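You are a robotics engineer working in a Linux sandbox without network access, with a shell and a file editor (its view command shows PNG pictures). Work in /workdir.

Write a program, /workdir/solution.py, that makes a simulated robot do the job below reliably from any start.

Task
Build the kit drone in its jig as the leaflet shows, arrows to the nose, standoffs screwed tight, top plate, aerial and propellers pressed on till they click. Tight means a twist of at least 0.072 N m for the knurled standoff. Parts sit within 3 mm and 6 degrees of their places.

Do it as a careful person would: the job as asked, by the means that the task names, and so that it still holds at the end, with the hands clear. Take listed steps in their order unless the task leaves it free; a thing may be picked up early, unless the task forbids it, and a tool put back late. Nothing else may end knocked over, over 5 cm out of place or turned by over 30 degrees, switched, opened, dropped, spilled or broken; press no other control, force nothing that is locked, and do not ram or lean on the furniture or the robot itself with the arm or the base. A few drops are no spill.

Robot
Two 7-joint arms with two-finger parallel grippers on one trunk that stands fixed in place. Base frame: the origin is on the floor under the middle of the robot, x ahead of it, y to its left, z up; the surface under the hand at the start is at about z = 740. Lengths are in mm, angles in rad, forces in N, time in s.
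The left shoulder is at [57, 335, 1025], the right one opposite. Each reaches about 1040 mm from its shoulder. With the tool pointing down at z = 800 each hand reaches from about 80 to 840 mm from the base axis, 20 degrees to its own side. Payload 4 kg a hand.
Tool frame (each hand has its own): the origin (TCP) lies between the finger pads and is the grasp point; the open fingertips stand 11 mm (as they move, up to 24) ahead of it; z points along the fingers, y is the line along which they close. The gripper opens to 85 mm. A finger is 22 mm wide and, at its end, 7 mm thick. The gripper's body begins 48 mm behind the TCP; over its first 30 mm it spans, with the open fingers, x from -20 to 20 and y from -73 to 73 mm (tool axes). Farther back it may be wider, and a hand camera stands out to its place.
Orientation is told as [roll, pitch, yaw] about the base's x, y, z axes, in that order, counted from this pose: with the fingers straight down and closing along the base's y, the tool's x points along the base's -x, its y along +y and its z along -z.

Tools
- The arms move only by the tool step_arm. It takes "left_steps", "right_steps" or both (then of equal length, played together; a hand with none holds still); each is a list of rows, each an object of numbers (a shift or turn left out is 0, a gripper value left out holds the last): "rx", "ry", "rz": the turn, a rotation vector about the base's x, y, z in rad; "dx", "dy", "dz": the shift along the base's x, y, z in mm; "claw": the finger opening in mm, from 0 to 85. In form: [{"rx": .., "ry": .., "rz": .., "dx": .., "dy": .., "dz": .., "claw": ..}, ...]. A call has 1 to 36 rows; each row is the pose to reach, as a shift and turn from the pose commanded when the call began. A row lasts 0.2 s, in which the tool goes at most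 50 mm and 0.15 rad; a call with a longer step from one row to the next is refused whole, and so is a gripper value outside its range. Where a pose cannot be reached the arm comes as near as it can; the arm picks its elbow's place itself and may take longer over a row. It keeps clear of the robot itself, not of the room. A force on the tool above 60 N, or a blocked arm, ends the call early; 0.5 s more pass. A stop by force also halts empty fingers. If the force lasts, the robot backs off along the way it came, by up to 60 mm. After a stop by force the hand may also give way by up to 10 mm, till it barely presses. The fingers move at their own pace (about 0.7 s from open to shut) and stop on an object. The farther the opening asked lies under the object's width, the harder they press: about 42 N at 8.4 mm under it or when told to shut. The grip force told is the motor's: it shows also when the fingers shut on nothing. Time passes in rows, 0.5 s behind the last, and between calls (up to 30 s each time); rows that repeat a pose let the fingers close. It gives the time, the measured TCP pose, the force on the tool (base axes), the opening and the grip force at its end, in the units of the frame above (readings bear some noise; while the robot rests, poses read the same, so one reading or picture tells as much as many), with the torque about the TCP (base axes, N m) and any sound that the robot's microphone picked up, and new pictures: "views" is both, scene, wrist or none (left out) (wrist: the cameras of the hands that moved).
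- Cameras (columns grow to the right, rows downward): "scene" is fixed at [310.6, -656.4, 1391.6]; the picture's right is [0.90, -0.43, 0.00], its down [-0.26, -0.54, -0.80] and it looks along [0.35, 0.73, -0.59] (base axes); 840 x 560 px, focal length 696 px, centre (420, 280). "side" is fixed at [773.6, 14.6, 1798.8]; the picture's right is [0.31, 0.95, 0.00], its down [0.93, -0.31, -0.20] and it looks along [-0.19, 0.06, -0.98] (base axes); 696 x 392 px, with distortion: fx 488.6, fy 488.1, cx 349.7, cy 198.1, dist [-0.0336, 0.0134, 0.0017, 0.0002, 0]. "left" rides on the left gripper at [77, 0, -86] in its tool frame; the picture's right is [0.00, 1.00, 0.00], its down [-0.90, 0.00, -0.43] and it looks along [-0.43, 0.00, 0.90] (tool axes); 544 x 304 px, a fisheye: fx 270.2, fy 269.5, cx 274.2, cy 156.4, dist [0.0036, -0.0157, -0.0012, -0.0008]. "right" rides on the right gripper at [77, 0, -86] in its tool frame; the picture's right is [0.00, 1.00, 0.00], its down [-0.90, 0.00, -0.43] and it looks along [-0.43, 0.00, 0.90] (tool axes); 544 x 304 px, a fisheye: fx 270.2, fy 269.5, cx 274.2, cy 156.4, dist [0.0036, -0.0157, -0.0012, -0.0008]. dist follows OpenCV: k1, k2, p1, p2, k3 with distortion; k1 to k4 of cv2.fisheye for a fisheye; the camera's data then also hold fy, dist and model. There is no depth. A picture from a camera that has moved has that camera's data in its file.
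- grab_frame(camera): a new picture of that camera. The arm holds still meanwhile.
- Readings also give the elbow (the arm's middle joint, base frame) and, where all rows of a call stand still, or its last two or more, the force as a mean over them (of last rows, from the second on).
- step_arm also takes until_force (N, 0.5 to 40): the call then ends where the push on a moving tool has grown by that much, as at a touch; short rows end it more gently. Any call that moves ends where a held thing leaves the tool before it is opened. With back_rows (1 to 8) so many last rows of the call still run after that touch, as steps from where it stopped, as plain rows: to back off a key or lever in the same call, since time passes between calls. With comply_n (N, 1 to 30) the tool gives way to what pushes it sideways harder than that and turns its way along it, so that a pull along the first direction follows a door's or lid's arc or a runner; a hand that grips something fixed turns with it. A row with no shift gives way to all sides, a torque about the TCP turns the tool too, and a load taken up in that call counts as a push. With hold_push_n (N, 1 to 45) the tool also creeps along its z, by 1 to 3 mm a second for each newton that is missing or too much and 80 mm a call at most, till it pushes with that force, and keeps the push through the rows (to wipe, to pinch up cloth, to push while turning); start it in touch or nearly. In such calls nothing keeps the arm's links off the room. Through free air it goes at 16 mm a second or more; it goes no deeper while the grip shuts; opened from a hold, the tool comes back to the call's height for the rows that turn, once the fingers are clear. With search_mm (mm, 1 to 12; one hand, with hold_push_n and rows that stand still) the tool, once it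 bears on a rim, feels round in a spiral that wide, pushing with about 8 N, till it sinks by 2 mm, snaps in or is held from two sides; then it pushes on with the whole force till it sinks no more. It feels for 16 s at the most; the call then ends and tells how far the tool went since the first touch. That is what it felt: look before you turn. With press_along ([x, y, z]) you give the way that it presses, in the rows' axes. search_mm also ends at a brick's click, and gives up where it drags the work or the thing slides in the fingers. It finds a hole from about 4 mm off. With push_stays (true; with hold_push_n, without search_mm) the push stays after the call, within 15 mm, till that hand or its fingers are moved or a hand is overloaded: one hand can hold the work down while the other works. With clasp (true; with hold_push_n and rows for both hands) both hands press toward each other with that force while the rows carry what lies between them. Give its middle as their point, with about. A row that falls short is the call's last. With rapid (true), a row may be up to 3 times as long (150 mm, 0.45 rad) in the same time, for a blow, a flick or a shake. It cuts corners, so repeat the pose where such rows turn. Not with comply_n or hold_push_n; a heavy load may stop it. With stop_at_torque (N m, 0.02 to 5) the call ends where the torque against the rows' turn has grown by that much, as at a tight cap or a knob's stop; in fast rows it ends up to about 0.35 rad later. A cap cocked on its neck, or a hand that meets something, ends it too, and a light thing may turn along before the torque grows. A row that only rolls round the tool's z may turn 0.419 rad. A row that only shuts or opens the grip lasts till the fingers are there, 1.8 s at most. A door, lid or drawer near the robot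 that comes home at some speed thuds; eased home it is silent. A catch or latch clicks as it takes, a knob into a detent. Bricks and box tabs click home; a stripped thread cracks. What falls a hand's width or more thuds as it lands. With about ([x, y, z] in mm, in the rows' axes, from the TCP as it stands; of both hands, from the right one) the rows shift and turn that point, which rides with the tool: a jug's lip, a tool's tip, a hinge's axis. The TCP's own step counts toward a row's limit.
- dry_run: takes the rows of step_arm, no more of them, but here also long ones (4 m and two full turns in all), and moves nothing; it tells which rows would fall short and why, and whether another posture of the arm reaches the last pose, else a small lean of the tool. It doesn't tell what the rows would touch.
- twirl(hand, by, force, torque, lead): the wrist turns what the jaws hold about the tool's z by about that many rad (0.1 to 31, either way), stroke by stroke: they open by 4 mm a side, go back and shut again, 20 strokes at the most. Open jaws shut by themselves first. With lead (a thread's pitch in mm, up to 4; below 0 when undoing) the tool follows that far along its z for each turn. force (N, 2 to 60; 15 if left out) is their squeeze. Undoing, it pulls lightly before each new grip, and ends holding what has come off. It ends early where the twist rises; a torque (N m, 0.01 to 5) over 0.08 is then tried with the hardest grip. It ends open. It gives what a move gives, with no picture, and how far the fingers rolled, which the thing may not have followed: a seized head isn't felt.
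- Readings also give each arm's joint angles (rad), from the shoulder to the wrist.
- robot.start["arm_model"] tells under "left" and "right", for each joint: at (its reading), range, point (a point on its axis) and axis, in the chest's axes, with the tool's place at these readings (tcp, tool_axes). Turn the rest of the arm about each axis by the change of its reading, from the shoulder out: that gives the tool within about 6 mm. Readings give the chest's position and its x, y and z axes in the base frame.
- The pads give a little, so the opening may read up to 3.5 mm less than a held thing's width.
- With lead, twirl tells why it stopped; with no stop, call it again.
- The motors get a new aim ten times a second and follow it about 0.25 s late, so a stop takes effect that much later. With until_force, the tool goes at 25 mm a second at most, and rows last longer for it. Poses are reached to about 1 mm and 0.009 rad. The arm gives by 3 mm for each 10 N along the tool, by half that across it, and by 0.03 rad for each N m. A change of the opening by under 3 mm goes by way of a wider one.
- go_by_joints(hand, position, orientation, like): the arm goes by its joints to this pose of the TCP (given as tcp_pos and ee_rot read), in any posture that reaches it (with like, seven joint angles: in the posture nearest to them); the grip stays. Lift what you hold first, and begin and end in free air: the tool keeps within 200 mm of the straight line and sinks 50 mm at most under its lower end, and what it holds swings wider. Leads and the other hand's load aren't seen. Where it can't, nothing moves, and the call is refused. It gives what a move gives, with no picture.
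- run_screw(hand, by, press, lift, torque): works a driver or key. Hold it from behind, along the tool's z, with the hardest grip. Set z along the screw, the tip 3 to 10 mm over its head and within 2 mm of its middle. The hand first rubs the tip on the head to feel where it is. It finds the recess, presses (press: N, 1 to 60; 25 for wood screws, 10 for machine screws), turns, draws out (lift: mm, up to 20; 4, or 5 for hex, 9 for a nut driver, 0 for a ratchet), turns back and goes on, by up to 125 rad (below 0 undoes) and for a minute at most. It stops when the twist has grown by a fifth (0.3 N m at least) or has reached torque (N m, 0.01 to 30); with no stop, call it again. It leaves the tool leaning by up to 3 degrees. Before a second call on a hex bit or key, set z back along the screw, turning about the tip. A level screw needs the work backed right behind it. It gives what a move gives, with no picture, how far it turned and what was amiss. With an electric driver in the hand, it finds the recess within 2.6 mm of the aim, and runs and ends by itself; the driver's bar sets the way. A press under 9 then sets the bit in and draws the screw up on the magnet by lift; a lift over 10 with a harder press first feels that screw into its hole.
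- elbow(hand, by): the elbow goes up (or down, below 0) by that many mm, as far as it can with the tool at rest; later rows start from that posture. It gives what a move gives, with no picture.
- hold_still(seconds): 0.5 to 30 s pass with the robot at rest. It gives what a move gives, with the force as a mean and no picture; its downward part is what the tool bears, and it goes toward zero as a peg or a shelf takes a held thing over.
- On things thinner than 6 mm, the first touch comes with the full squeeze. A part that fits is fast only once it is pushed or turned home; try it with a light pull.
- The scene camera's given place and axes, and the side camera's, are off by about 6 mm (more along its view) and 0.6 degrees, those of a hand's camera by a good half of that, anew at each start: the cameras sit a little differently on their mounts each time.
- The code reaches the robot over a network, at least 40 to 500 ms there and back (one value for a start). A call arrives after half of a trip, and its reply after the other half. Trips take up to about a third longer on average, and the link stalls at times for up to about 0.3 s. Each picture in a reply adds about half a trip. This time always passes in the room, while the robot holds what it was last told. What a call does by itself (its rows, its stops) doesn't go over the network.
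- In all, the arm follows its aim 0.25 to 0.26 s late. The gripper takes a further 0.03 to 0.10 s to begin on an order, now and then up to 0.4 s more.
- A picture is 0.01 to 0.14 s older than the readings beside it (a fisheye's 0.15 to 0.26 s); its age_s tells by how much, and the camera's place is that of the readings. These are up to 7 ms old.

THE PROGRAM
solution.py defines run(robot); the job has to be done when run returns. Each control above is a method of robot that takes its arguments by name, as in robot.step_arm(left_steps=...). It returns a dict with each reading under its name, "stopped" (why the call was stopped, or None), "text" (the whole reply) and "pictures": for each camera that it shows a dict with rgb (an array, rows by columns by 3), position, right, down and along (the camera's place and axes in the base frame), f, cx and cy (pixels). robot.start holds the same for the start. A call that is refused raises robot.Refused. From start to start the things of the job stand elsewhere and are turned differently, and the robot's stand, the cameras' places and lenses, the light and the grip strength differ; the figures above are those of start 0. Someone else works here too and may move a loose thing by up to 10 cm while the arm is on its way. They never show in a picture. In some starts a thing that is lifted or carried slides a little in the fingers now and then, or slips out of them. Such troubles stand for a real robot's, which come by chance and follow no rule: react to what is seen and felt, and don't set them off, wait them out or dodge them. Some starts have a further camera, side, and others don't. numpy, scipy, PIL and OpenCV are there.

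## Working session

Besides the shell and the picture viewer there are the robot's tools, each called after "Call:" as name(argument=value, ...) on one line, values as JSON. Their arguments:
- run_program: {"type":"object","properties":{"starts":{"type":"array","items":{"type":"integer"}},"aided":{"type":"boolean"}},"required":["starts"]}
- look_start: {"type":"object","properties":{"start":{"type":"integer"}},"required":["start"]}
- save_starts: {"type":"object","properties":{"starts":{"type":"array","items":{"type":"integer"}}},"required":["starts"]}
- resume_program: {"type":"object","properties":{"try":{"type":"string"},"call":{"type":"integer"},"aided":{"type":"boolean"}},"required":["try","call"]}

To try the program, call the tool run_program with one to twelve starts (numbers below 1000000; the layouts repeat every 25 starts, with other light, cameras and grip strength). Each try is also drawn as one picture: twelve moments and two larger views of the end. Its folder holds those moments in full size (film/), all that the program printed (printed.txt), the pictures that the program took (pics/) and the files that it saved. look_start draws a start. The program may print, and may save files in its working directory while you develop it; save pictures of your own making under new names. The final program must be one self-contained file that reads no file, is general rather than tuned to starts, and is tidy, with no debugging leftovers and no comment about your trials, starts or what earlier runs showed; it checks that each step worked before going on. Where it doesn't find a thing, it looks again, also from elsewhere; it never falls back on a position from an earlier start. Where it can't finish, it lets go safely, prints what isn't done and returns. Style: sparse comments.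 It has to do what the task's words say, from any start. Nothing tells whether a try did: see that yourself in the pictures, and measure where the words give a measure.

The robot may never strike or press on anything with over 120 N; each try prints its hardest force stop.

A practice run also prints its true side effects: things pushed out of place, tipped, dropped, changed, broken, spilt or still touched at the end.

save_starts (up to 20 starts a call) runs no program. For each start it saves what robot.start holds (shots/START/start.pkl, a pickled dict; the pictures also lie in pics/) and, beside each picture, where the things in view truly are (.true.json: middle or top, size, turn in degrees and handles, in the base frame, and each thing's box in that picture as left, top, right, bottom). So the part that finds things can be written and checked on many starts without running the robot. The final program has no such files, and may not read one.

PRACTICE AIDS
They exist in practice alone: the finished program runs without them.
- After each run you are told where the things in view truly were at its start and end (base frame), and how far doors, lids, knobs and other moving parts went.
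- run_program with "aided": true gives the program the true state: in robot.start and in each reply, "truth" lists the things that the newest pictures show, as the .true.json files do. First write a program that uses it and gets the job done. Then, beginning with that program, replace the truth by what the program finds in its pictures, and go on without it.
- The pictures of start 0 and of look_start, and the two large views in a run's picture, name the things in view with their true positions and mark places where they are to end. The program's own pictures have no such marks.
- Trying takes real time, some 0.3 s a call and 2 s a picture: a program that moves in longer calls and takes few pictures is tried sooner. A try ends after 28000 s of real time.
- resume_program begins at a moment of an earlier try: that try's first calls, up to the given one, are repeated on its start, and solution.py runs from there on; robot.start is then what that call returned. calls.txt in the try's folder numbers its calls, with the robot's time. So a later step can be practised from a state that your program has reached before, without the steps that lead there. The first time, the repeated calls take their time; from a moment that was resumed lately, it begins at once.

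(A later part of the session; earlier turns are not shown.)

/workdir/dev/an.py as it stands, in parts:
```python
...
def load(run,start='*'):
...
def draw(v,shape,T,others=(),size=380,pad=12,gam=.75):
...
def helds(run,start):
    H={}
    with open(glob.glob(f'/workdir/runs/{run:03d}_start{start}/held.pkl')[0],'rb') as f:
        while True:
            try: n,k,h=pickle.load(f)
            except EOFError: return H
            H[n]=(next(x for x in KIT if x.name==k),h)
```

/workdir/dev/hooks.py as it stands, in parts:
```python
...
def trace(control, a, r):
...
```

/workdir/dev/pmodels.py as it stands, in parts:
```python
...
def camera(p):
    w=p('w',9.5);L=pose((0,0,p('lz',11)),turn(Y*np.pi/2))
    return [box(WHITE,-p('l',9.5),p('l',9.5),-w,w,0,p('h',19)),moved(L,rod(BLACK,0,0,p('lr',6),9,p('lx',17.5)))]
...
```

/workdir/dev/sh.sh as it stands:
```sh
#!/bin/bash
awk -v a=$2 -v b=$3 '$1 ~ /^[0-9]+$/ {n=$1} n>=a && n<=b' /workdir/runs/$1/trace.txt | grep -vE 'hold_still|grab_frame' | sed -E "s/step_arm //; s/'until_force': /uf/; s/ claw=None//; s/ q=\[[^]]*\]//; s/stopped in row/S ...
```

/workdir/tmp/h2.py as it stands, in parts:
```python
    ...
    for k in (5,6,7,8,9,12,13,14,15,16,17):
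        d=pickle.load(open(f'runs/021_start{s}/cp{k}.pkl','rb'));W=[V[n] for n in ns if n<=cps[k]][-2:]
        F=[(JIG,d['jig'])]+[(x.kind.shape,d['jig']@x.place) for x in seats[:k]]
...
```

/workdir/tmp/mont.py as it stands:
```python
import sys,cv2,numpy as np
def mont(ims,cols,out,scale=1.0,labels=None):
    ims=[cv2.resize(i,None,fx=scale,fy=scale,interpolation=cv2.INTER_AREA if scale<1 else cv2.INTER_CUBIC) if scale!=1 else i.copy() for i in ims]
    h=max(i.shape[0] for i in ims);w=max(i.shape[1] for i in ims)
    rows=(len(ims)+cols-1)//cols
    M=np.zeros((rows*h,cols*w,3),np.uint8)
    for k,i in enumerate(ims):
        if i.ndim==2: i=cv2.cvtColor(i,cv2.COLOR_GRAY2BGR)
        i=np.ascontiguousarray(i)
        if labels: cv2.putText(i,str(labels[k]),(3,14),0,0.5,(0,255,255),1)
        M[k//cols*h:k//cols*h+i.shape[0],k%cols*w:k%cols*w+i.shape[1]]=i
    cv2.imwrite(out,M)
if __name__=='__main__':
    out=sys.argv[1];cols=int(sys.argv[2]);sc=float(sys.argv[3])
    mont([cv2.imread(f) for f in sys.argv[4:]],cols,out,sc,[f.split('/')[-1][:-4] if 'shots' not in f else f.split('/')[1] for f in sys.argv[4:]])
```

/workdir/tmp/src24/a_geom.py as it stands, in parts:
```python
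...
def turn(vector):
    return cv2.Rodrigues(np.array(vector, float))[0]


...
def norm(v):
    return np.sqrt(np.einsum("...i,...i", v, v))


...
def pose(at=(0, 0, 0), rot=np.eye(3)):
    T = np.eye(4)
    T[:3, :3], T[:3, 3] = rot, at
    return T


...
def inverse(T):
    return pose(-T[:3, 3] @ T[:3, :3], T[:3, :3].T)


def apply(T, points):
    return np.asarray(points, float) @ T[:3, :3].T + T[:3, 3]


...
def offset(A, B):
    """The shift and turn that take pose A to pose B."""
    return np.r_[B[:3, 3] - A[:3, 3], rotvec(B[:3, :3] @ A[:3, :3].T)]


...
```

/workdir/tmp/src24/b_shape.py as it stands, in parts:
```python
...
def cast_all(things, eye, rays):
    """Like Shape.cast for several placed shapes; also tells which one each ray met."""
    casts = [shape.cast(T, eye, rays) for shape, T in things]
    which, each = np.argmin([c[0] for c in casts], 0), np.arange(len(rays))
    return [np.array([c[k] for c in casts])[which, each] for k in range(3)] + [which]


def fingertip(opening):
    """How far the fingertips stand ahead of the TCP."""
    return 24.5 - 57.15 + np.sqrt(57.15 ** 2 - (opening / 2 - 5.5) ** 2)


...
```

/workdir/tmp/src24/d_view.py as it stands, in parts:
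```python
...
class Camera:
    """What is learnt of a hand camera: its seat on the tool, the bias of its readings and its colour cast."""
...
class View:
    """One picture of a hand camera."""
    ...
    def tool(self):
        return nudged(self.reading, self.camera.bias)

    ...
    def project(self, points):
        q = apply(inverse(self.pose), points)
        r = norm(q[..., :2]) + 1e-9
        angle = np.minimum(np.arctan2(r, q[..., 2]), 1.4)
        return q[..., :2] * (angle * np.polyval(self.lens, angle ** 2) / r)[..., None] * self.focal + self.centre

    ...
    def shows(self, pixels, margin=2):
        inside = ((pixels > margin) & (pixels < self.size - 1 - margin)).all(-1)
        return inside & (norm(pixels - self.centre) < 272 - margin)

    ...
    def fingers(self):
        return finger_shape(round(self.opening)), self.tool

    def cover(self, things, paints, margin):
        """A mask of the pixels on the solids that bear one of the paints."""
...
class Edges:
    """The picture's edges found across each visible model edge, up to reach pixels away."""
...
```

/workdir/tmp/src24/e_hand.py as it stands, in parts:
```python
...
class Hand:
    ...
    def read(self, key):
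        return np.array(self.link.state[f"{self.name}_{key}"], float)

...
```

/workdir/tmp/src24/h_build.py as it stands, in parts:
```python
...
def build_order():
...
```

View /workdir/tmp/a.png

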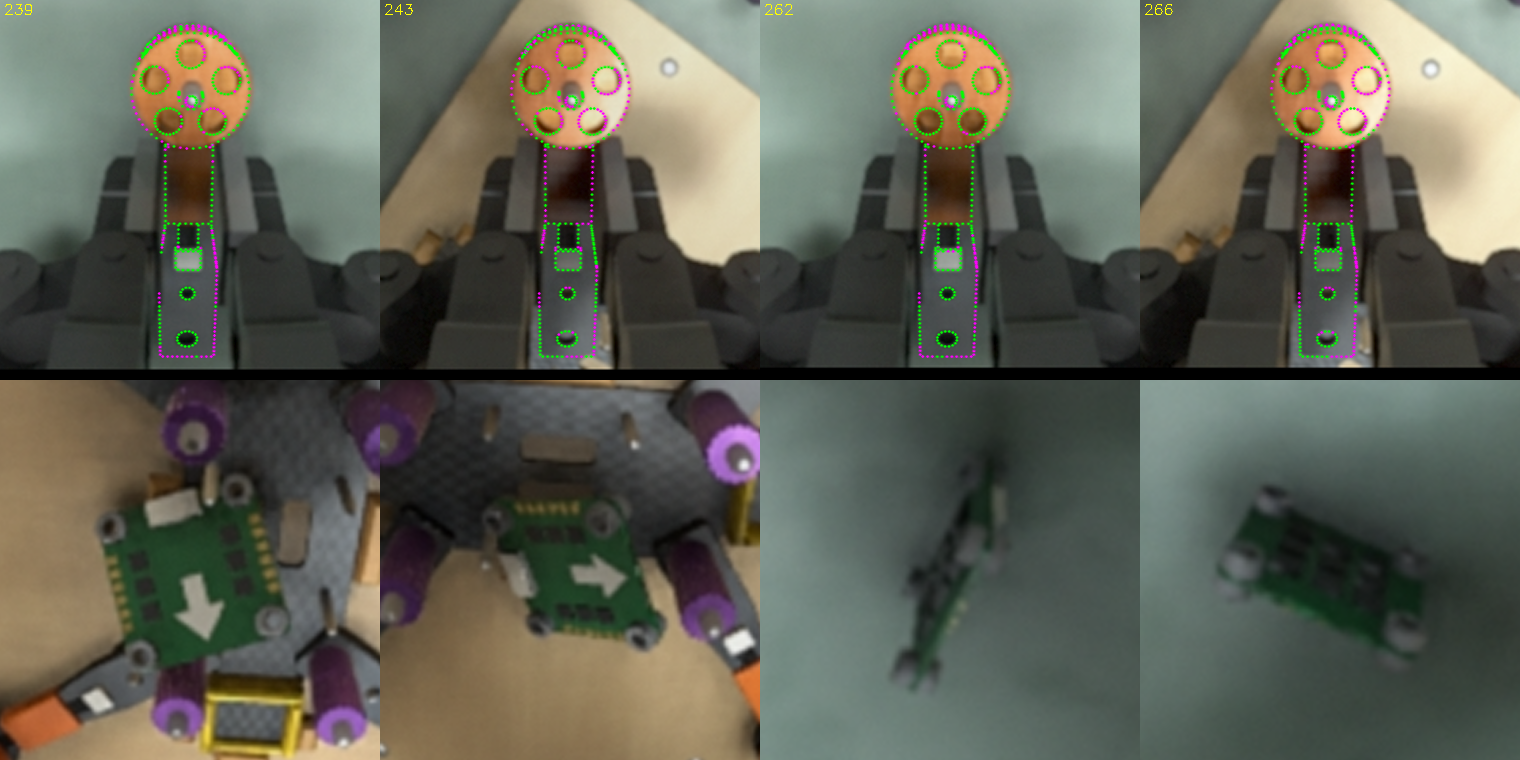

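```bash
cd /workdir && cat > tmp/hd.py <<'E'
exec(open('/workdir/dev/an.py').read())
out=[]
for d in sorted(glob.glob('runs/02[34]_start*')):
    run,start=int(d[5:8]),int(d.split('start')[1])
    L=open(d+'/trace.txt').read().split('\n')
    V=load(run,start);H=helds(run,start)
    for l in L:
        if l.startswith('# taken'): n0=int(l.split()[-1]);k=0
        if l.startswith('# hold'):
            n=int(l.split()[-1]);k+=1
            def pack(v): return dict(v.p,gain=v.camera.gain,cal=(v.camera.mount,v.camera.bias),truth=None)
            out.append(dict(start=start,n=n,k=k,kind=H[n][0].name,held=H[n0][1],seen=H[n][1],a=pack(V[n0]),b=pack(V[n]),sup=float(l.split()[-3]),mv=float(l.split()[-2])))
pickle.dump(out,open('tmp/holds.pkl','wb'));print(len(out))
E
python3 tmp/hd.py
cat > tmp/hd2.py <<'E'
exec(open('/workdir/dev/an.py').read())
D=pickle.load(open('tmp/holds.pkl','rb'))
def mk(p):
    c=Camera();c.mount,c.bias=p['cal'];v=View(p,c,p['opening']);c.gain=p['gain'];v.n=p['n'];return v
def grain(view):
    """doubled-angle edge directions"""
    im=cv2.GaussianBlur(np.log(view.rgb+np.float32(25)),(0,0),0.8)
    g=(cv2.Sobel(im,-1,1,0)+1j*cv2.Sobel(im,-1,0,1))
    g=(g*g).sum(-1)
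    return g/(cv2.GaussianBlur(abs(g),(0,0),2)+0.03)
def sample(G,px): return ndimage.map_coordinates(G,[px[...,1],px[...,0]],order=1)
def slide(a,b,shape,held):
    A,B=grain(a),grain(b)
    px=np.argwhere((abs(A)>0.8)&a.cover([(shape,a.tool@held)],range(16),0)&a.shows(np.indices(a.size).T,4))[:,::-1]
    rays=a.rays(px);depth,_,_,which=cast_all([(shape,a.tool@held),a.fingers()],a.eye,rays)
    ok=(which==0)&np.isfinite(depth);px=px[ok];P=apply(inverse(a.tool),a.eye+rays[ok]*depth[ok,None])
    ref=sample(A,px);ref/=abs(ref)
    tip=Z*(fingertip(a.opening)-3);res=[]
    for z in np.arange(-2,8.1,.5):
        for p in np.radians(np.arange(-14,14.1,1)):
            M=pose(tip+Z*z,turn(Y*p))@pose(-tip);q=b.project(apply(b.tool@M,P))
            res.append(((sample(B,q)*ref.conj()).real.mean(),z,np.degrees(p),np.percentile(norm(q-px),90)))
    res=np.array(res);z0=res[(abs(res[:,1])<.01)&(abs(res[:,2])<.01)][0,0]
    return z0,res[res[:,0].argmax()],len(px)
if __name__=='__main__':
  import collections as C
  calm=C.defaultdict(list)
  for d in D:
    k=next(x for x in KIT if x.name==d['kind']);a,b=mk(d['a']),mk(d['b'])
    z0,best,n=slide(a,b,k.shape,d['held'])
    if d['sup']<.25 or d['mv']>1.2 or best[3]>0.8: print(d['start'],d['n'],d['k'],d['kind'],d['sup'],d['mv'],'|',f'{z0:.2f}',best,n)
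    else: calm[d['kind']].append(z0)
  for k,v in calm.items(): print(k,len(v),np.percentile(v,[0,50]))
E
time python3 tmp/hd2.py | sed -E 's/ +/ /g'
```

```text
272
106 515 1 camera 0.7 0.9 | 0.69 [ 0.72 0.5 -2. 1.31] 810
106 718 1 blue propeller 0.24 1.81 | 0.21 [0.21 0. 0. 0. ] 1386
107 534 1 top plate 0.5 3.25 | 0.37 [ 0.87 2.5 -5. 3.88] 3454
107 585 1 aerial 0.52 2.03 | 1.09 [1.09 0. 0. 0. ] 633
114 540 1 camera 0.65 0.57 | 0.71 [ 0.74 -2. -7. 2.56] 918
200 307 1 standoff 0.34 0.42 | 0.49 [0.5 0. 2. 0.83] 401
200 517 1 camera 0.64 1.26 | 0.59 [ 0.64 -0.5 4. 1.99] 707
204 220 1 orange arm 0.52 2.37 | 1.02 [1.02 0. 0. 0. ] 1937
204 243 1 orange arm 0.51 2.23 | 0.98 [0.98 0. 0. 0. ] 2083
204 266 1 orange arm 0.52 2.52 | 0.92 [0.92 0. 0. 0. ] 2135
204 347 1 orange arm 0.51 2.58 | 0.93 [0.93 0. 0. 0. ] 2047
204 370 1 orange arm 0.53 2.62 | 0.86 [0.86 0. 0. 0. ] 2041
204 393 1 orange arm 0.5 2.75 | 0.92 [0.92 0. 0. 0. ] 2100
204 474 1 orange arm 0.5 2.36 | 0.90 [0.9 0. 0. 0. ] 2045
204 497 1 orange arm 0.52 2.12 | 0.90 [0.9 0. 0. 0. ] 2074
204 520 1 orange arm 0.55 2.24 | 0.93 [0.93 0. 0. 0. ] 1996
208 115 1 bottom plate 0.18 3.28 | 0.05 [0.17 4. 4. 7.21] 6605
208 173 2 blue arm 0.24 0.47 | 0.24 [ 1.02 -1. -9. 12.8 ] 2403
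208 201 2 blue arm 0.25 0.99 | 0.27 [ 0.98 -1. -9. 12.32] 2355
208 206 3 blue arm 0.26 1.14 | 0.27 [ 0.97 -1.5 -9. 11.84] 2355
208 211 4 blue arm 0.25 0.89 | 0.28 [ 0.99 -1. -9. 12.32] 2355
208 268 2 orange arm 0.3 1.49 | 0.25 [ 0.8 -1.5 -9. 10.54] 2039
208 273 3 orange arm 0.3 0.84 | 0.24 [ 0.79 -1.5 -9. 10.54] 2039
208 278 4 orange arm 0.3 0.94 | 0.25 [ 0.79 -1.5 -9. 10.54] 2039
208 283 5 orange arm 0.3 0.84 | 0.24 [ 0.8 -1.5 -9. 10.54] 2039
208 288 6 orange arm 0.3 1.29 | 0.23 [ 0.8 -1.5 -9. 10.54] 2039
208 293 7 orange arm 0.3 1.59 | 0.22 [ 0.78 -1.5 -9. 10.54] 2039
208 298 8 orange arm 0.3 1.68 | 0.24 [ 0.81 -1.5 -9. 10.54] 2039
208 303 9 orange arm 0.31 0.93 | 0.24 [ 0.79 -1.5 -9. 10.54] 2039
208 308 10 orange arm 0.3 1.72 | 0.24 [ 0.82 -1.5 -9. 10.54] 2039
208 722 1 aerial 0.44 2.54 | 1.11 [1.11 0. 0. 0. ] 577
208 727 2 aerial 0.48 2.13 | 0.97 [0.97 0. 0. 0. ] 577
208 737 4 aerial 0.42 1.66 | 0.97 [0.97 0. 0. 0. ] 577
208 747 6 aerial 0.47 1.87 | 1.01 [1.01 0. 0. 0. ] 577
208 762 9 aerial 0.47 2.3 | 1.08 [1.08 0. 0. 0. ] 577
210 535 1 camera 0.63 1.25 | 0.59 [0.59 0. 0. 0. ] 786
212 144 1 blue arm 0.62 1.99 | 0.80 [0.96 1. 3. 2.29] 1989
213 116 1 bottom plate 0.32 4.14 | 0.25 [ 0.67 1. -7. 7.37] 7187
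213 225 1 orange arm 0.46 2.24 | 0.55 [ 0.87 0.5 -2. 2.5 ] 2058
213 619 1 top plate 0.51 3.06 | 0.49 [ 0.89 2.5 -3. 3.24] 3204
216 116 1 bottom plate 0.22 3.02 | 0.08 [ 0.26 6.5 -3. 7.44] 5684
216 139 1 bottom plate 0.35 4.07 | 0.16 [ 0.47 6. -3. 6.82] 5304
216 196 2 blue arm 0.27 3.83 | 0.23 [ 0.88 -1. -9. 11.29] 2205
216 263 1 orange arm 0.59 2.45 | 0.56 [0.89 1. 3. 2.35] 1788
216 418 1 standoff 0.24 0.53 | 1.15 [1.15 0. 0. 0. ] 346
217 552 1 camera 0.58 1.43 | 0.56 [0.56 0. 0. 0. ] 874
218 539 1 camera 0.66 0.87 | 0.58 [ 0.6 -0.5 2. 1.41] 894
218 596 1 aerial 0.42 2.74 | 0.97 [0.97 0. 0. 0. ] 594
219 174 1 orange arm 0.61 3.88 | 0.44 [0.8 1.5 5. 3.69] 1973
219 197 1 orange arm 0.55 5.09 | 0.46 [0.86 2. 7. 5.02] 2086
220 305 1 standoff 0.42 2.81 | 0.33 [0.48 1.5 1. 1.83] 481
220 375 1 standoff 0.49 1.38 | 0.26 [ 0.29 -0.5 2. 1.67] 286
bottom plate 15 [0.82 0.88]
blue arm 32 [0.81 1.06]
orange arm 30 [0.79 0.98]
standoff 53 [0.43 0.79]
motor board 10 [0.91 1.04]
flight controller 10 [0.84 1.11]
top plate 10 [0.85 0.91]
aerial 15 [0.8 0.98]
orange propeller 20 [0.74 0.86]
blue propeller 21 [0.56 0.86]
camera 4 [0.52 0.85]
real	1m8.774s
user	1m22.497s
sys	0m0.289s
```

```bash
cd /workdir; bash dev/sh.sh 024_start208 158 174 170 | grep -v claw=85; grep -E '^# (plan .*arm|peck .*arm|sight|taken .*arm|inspect .*arm|jig)' runs/024_start208/trace.txt | sed -E 's/ +/ /g' | grep -vE 'peck.*\[ ?-?[0-9]\.[0-9]+ +-?[0-9]\.[0-9]+ ?\] \[' | awk '/sight/ {s=$0; next} /peck/ {print s} {print}' | cut -c1-110; grep -h '^# peck' runs/02[34]*/trace.txt | grep -v '\[0 0\]' | awk '{print $3,$4}' | cut -d'[' -f1| sort | uniq -c
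```

```text
158 left n=4 d=[ 1.77 -7.5 -21.21] claw=26.0 p=[615.2,152.5,814.9] r=[0.001,-0.004,1.779] F=[0.7,-0.2,-0.4] M=[0.01,0.0,0.04] o=26.1 g=0.0 
# hover blue arm 0.68 [ 0.05 0.04 0.03 -0.07 -0.01 -0.04]
161 left n=10 {uf4} d=[ -0.02 -0.15 -49.91] p=[614.9,151.4,764.9] r=[0.001,-0.004,1.78] F=[0.0,-0.7,-0.8] M=[0.03,0.01,0.0] o=26.1 g=0.1 
162 left n=2 d=[0. 0. 0.] claw=3.0 p=[614.5,151.5,764.8] r=[0.002,-0.004,1.78] F=[0.0,-0.2,-0.6] M=[0.01,0.0,0.05] o=13.0 g=27.7 
# taken blue arm 0.62 [ 0.64 0.48 -0.02 0. 0.36 -0.24] 164
165 left n=5 {uf15} d=[ 0. 0. 25.] p=[614.7,151.5,790.5] r=[0.001,-0.004,1.78] F=[0.7,-0.6,-0.5] M=[0.03,0.0,-0.04] o=13.0 g=27.6 
166 left n=12 d=[ -66.07 -290.99 15.18] p=[548.7,-140.0,806.4] r=[-0.004,-0.002,0.963] F=[-0.7,0.2,-0.9] M=[-0.03,0.0,0.03] o=12.3 g=27.5 
# hold blue arm 0.63 0.36 168
# sight 0.45 [2.38 1.45 0.23 0.04 0.03 1.88]
169 left n=3 {uf12} d=[ 3.73 0.58 -9.04] p=[553.0,-138.9,796.4] r=[-0.002,-0.002,0.993] F=[0.6,-0.1,-0.2] M=[0.01,0.0,-0.03] o=12.3 g=27.9 
170 left n=19 {uf12} d=[ -0.07 0.02 -21.69] p=[553.4,-140.3,783.1] r=[-0.009,-0.012,0.997] F=[-1.8,2.0,10.8] M=[0.36,-0.11,0.1] o=12.3 g=27.9 
# peck blue arm [0 0] [ 0.78 -1.51 5.34] [-1.8 2. 10.8] None
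171 left n=4 d=[ 0. 0. 26.7] p=[552.5,-138.7,802.1] r=[-0.004,-0.002,0.993] F=[-0.8,-0.4,-0.2] M=[0.03,0.03,0.01] o=12.3 g=27.6 
# hold blue arm 0.24 0.47 173
# SETBACK the blue arm has slid in the fingers
174 left n=14 d=[-196.33 261.83 -16.46] p=[356.0,123.4,784.5] r=[0.005,-0.002,1.049] F=[0.1,0.6,-0.9] M=[-0.01,0.05,0.02] o=12.3 g=27.9 
# jig [610.81 -80.01 750. ] yaw=-180.0 tilt=0.0 0.8088362813356234
# plan blue arm left 0.18 0.00 w=12
# plan blue arm left 0.08 0.00 w=12
# taken blue arm 0.62 [ 0.64 0.48 -0.02 0. 0.36 -0.24] 164
# sight 0.45 [2.38 1.45 0.23 0.04 0.03 1.88]
# peck blue arm [0 0] [ 0.78 -1.51 5.34] [-1.8 2. 10.8] None
# plan blue arm left 0.07 0.00 w=12
# plan blue arm left 0.07 0.00 w=12
# taken blue arm 0.65 [ 0.41 0.3 -0.03 -0.04 0.42 -0. ] 192
# sight 0.35 [1.35 0.42 0.23 0.04 0.03 1.3 ]
# peck blue arm [0 0] [ 0.24 -1.27 5.18] [-1.8 1. 9.6] None
# sight 0.45 [0.54 0.73 0.23 0.04 0.03 0.1 ]
# peck blue arm [0 0] [ 0.4 -1.26 4.29] [-2. 1.7 9. ] None
# plan blue arm left 0.07 0.01 w=12
# plan blue arm left 0.07 0.00 w=12
# taken blue arm 0.61 [ 0.5 0.28 -0.03 0.03 0.47 0.04] 230
# sight 0.49 [ 0.17 1.29 0.23 0.03 0.04 -0.9 ]
# peck blue arm [0 0] [ 0.08 -0.53 -0.31] [0.3 0. 3. ] None
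# inspect blue arm 0.80 [ 0.79 0.62 0.41 0.03 -0.02 -1.33]
# plan orange arm right 0.07 0.00 w=12
# plan orange arm right 0.04 0.00 w=12
# taken orange arm 0.64 [ 0.38 0.02 -0.03 -0.12 0.55 0.23] 259
# sight 0.62 [ 0.47 1.59 0.25 0.04 0.05 -1.1 ]
# peck orange arm [0 0] [1.25 0.65 5.1 ] [-0.7 0.3 2.2] None
# sight 0.40 [ 0.96 0.71 0.25 0.04 0.05 -1.3 ]
# peck orange arm [0 0] [0.62 0.13 4.6 ] [-0.4 -1.2 1.5] None
# plan orange arm right 0.01 0.00 w=12
# plan orange arm right 0.02 0.00 w=12
# taken orange arm 0.66 [ 0.36 0.03 -0.02 0. 0.49 0.12] 327
# sight 0.60 [ 1.03 2.32 0.25 0.04 0.06 -2.06]
# peck orange arm [0 0] [-0.53 -1.2 -0.21] [-1.8 -3.3 5.1] None
# inspect orange arm 0.74 [-0.13 0.52 -0.1 0.01 -0.02 -3.11]
# plan orange arm left 0.58 0.36 w=12
# plan orange arm left 0.48 0.36 w=12
# taken orange arm 0.55 [ 0.15 0.55 -0.01 -0.03 0.11 -0.27] 356
# sight 0.00 [-0.38 -0.1 0.16 0.04 0.06 -2.06]
# peck orange arm [0 0] [ 0.3 0.01 -0.02] [-0.4 0.5 4.2] None
# inspect orange arm 0.72 [-0.2 -0.24 0.27 0. -0. -1.84]
# plan blue arm left 0.74 0.00 w=12
# plan blue arm left 0.62 0.00 w=12
# taken blue arm 0.61 [-0.07 0.12 -0.01 0.05 -0.16 -0.17] 386
# sight 0.59 [-0.18 -0.37 0.18 0.03 0.05 -0.33]
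# peck blue arm [0 0] [0.52 0.04 0.24] [-1. 0.9 3.4] None
# inspect blue arm 0.78 [ 0.69 -0.18 -0.26 -0.03 -0. -0.12]
      9 aerial 
      1 blue arm
      7 orange arm
```

```bash
cd /workdir && grep -E '^# (inspect bottom|peck bottom)' runs/024_start208/trace.txt; cat > tmp/v.py <<'E'
exec(open('/workdir/dev/an.py').read())
V=load(24,208);d=pickle.load(open('runs/024_start208/cp1.pkl','rb'))
T=[T for n,T,f in d['parts'] if n=='bottom plate'][0]
ims=[draw(V[n],BOTTOM.shape,T,size=500) for n in (168,196,263,331)]
ims+=[draw(V[n],JIG,d['jig'],size=500) for n in (168,263)]
mont(ims,3,'tmp/a.png',1)
E
python3 tmp/v.py; grep -h '^# sight' runs/02[34]*/trace.txt | tr -d '[]' | awk '{n++; a+=$4*$4; b+=$5*$5; c+=$9*$9} END {print n, sqrt(a/n), sqrt(b/n), sqrt(c/n)}'
```

```text
# peck bottom plate [0 0] [ 0.44  0.04 -0.01] [-0.2 -1.3  4.2] None
# inspect bottom plate 0.78 [ 0.09  0.46  0.23  0.05  0.03 -0.18]
229 0.801005 0.718327 0.855175
```

View /workdir/tmp/a.png

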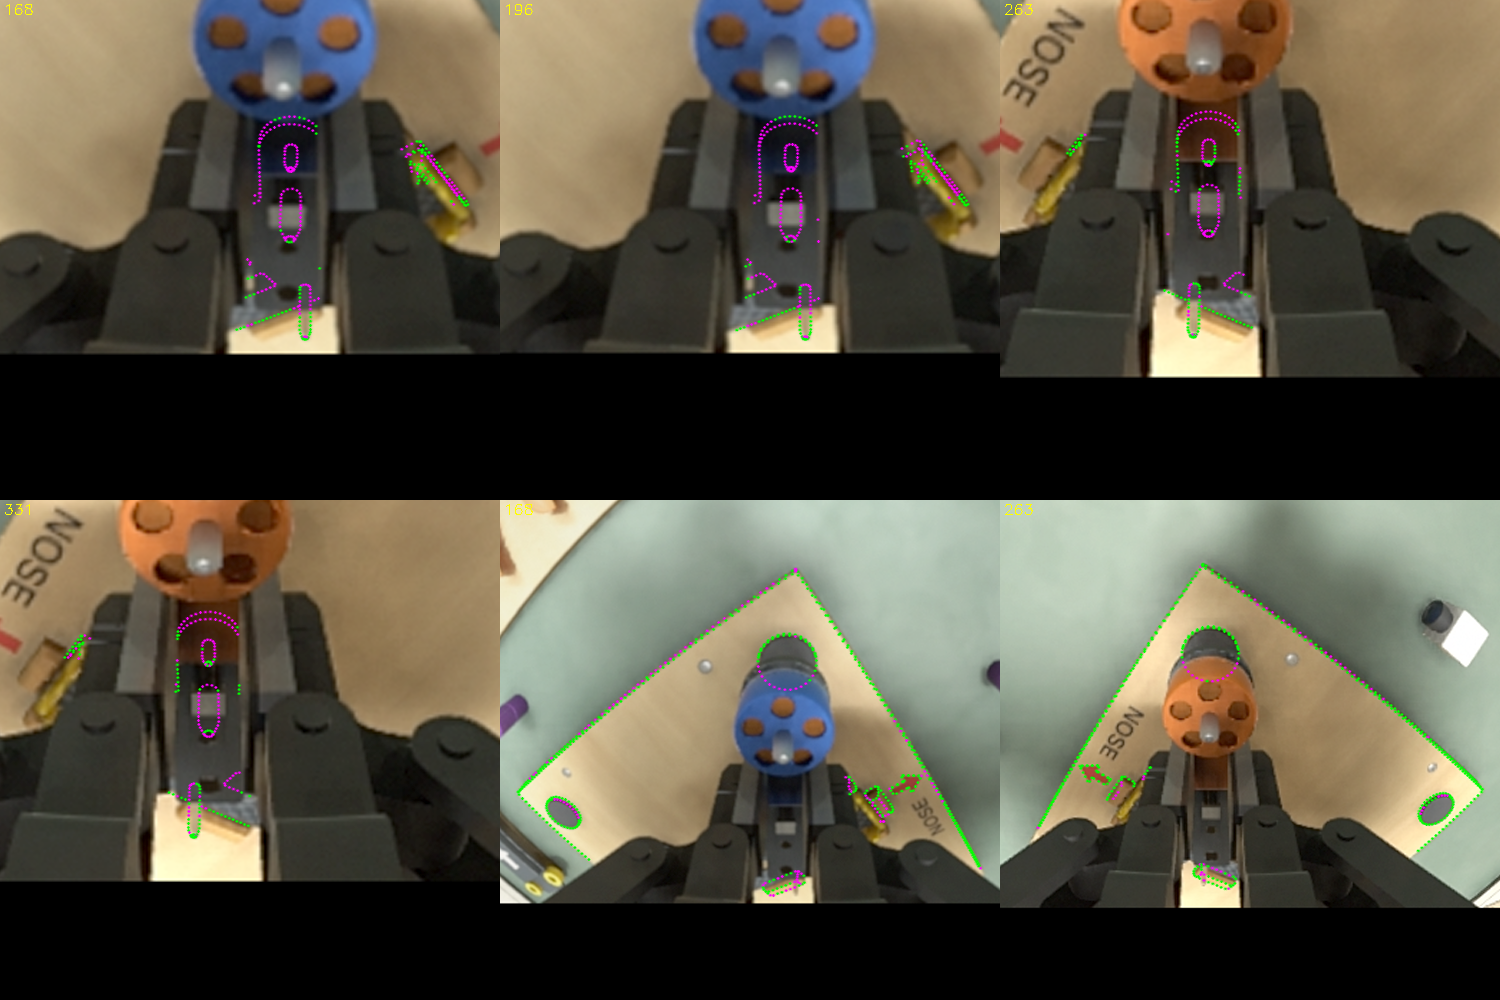

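```bash
cd /workdir && cat > tmp/sg.py <<'E'
exec(open('/workdir/dev/an.py').read())
import collections as C
R=C.defaultdict(list);seats=build_order()
for d in sorted(glob.glob('runs/02[34]_start*')):
    run,start=int(d[5:8]),int(d.split('start')[1])
    V=load(run,start);H=helds(run,start)
    for l in open(d+'/trace.txt'):
        if l.startswith('# CHECKPOINT'): k=int(l.split()[2]);cp=pickle.load(open(d+f'/cp{k}.pkl','rb'));first=True
        if l.startswith('# taken'): first=True
        if l.startswith('# hold'): n=int(l.split()[-1])
        if l.startswith('# sight') and first:
            first=False;s=seats[k];v=V[n];bi=cp['seats'][seats.index(s.base)]
            P=[(next(x for x in KIT if x.name==a).shape,T) for a,T,f in cp['parts']]
            sh,T0=P[bi];others=[(JIG,cp['jig'])]+[P[i] for i in cp['seats'] if i!=bi]+[(s.kind.shape,v.tool@H[n][1])]
            ev=Edges(v,sh,T0,others,2).weight.sum();row=[ev]
            for yaw in (0.03,1e-4):
                T,sup=fit([v],sh,T0,(2,2,.05,1e-3,1e-3,yaw),others,(6,3,2))
                m=offset(cp['jig']@s.place,T@inverse(s.base.place)@s.place)*DEG;row+=[m[0],m[1],m[5],sup]
            R[s.kind.name.split()[-1]+(' back' if H[n][1][0,3]<-20 else '')].append(row)
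for k,r in R.items():
    r=np.array(r);print(k,len(r),'ev',np.percentile(r[:,0],[0,50,100]).round(),'rms',np.sqrt((r[:,1:]**2).mean(0)),'max',abs(r[:,[1,2,3,5,6]]).max(0))
E
python3 tmp/sg.py | sed -E 's/ +/ /g'
```

```text
arm 34 ev [265. 405. 473.] rms [0.37 0.41 0.15 0.62 0.37 0.5 0.67 0.59] max [0.81 0.78 0.41 0.76 1.54]
arm back 28 ev [ 1. 29. 60.] rms [0.86 1. 0.99 0.52 0.79 1.15 0.63 0.51] max [2.39 2.26 1.89 1.93 2.61]
standoff 53 ev [111. 351. 538.] rms [0.4 0.31 0.34 0.61 0.38 0.33 0.31 0.6 ] max [0.95 0.88 0.63 0.8 1.08]
board 10 ev [278. 340. 376.] rms [0.48 0.14 0.37 0.67 0.48 0.14 0.43 0.66] max [0.64 0.26 0.48 0.67 0.26]
controller 10 ev [239. 306. 325.] rms [0.36 0.25 0.31 0.7 0.36 0.25 0.37 0.68] max [0.53 0.51 0.46 0.53 0.52]
camera 10 ev [ 79. 187. 220.] rms [0.42 0.49 0.39 0.59 0.41 0.45 0.31 0.58] max [0.72 0.72 0.8 0.66 0.67]
plate 10 ev [109. 140. 157.] rms [0.43 0.36 0.33 0.64 0.44 0.3 0.35 0.64] max [0.7 0.74 0.53 0.7 0.66]
aerial 9 ev [ 85. 113. 127.] rms [0.56 0.55 0.32 0.65 0.55 0.54 0.31 0.64] max [0.89 0.75 0.82 0.9 0.73]
propeller 40 ev [ 59. 136. 172.] rms [1.46 1.13 1.57 0.62 1.3 1. 1.02 0.56] max [2.95 2.73 3.51 3.17 2.82]
aerial back 2 ev [ 39. 75. 111.] rms [0.76 0.68 0.63 0.69 0.77 0.68 0.39 0.69] max [0.85 0.7 0.77 0.87 0.7 ]
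```

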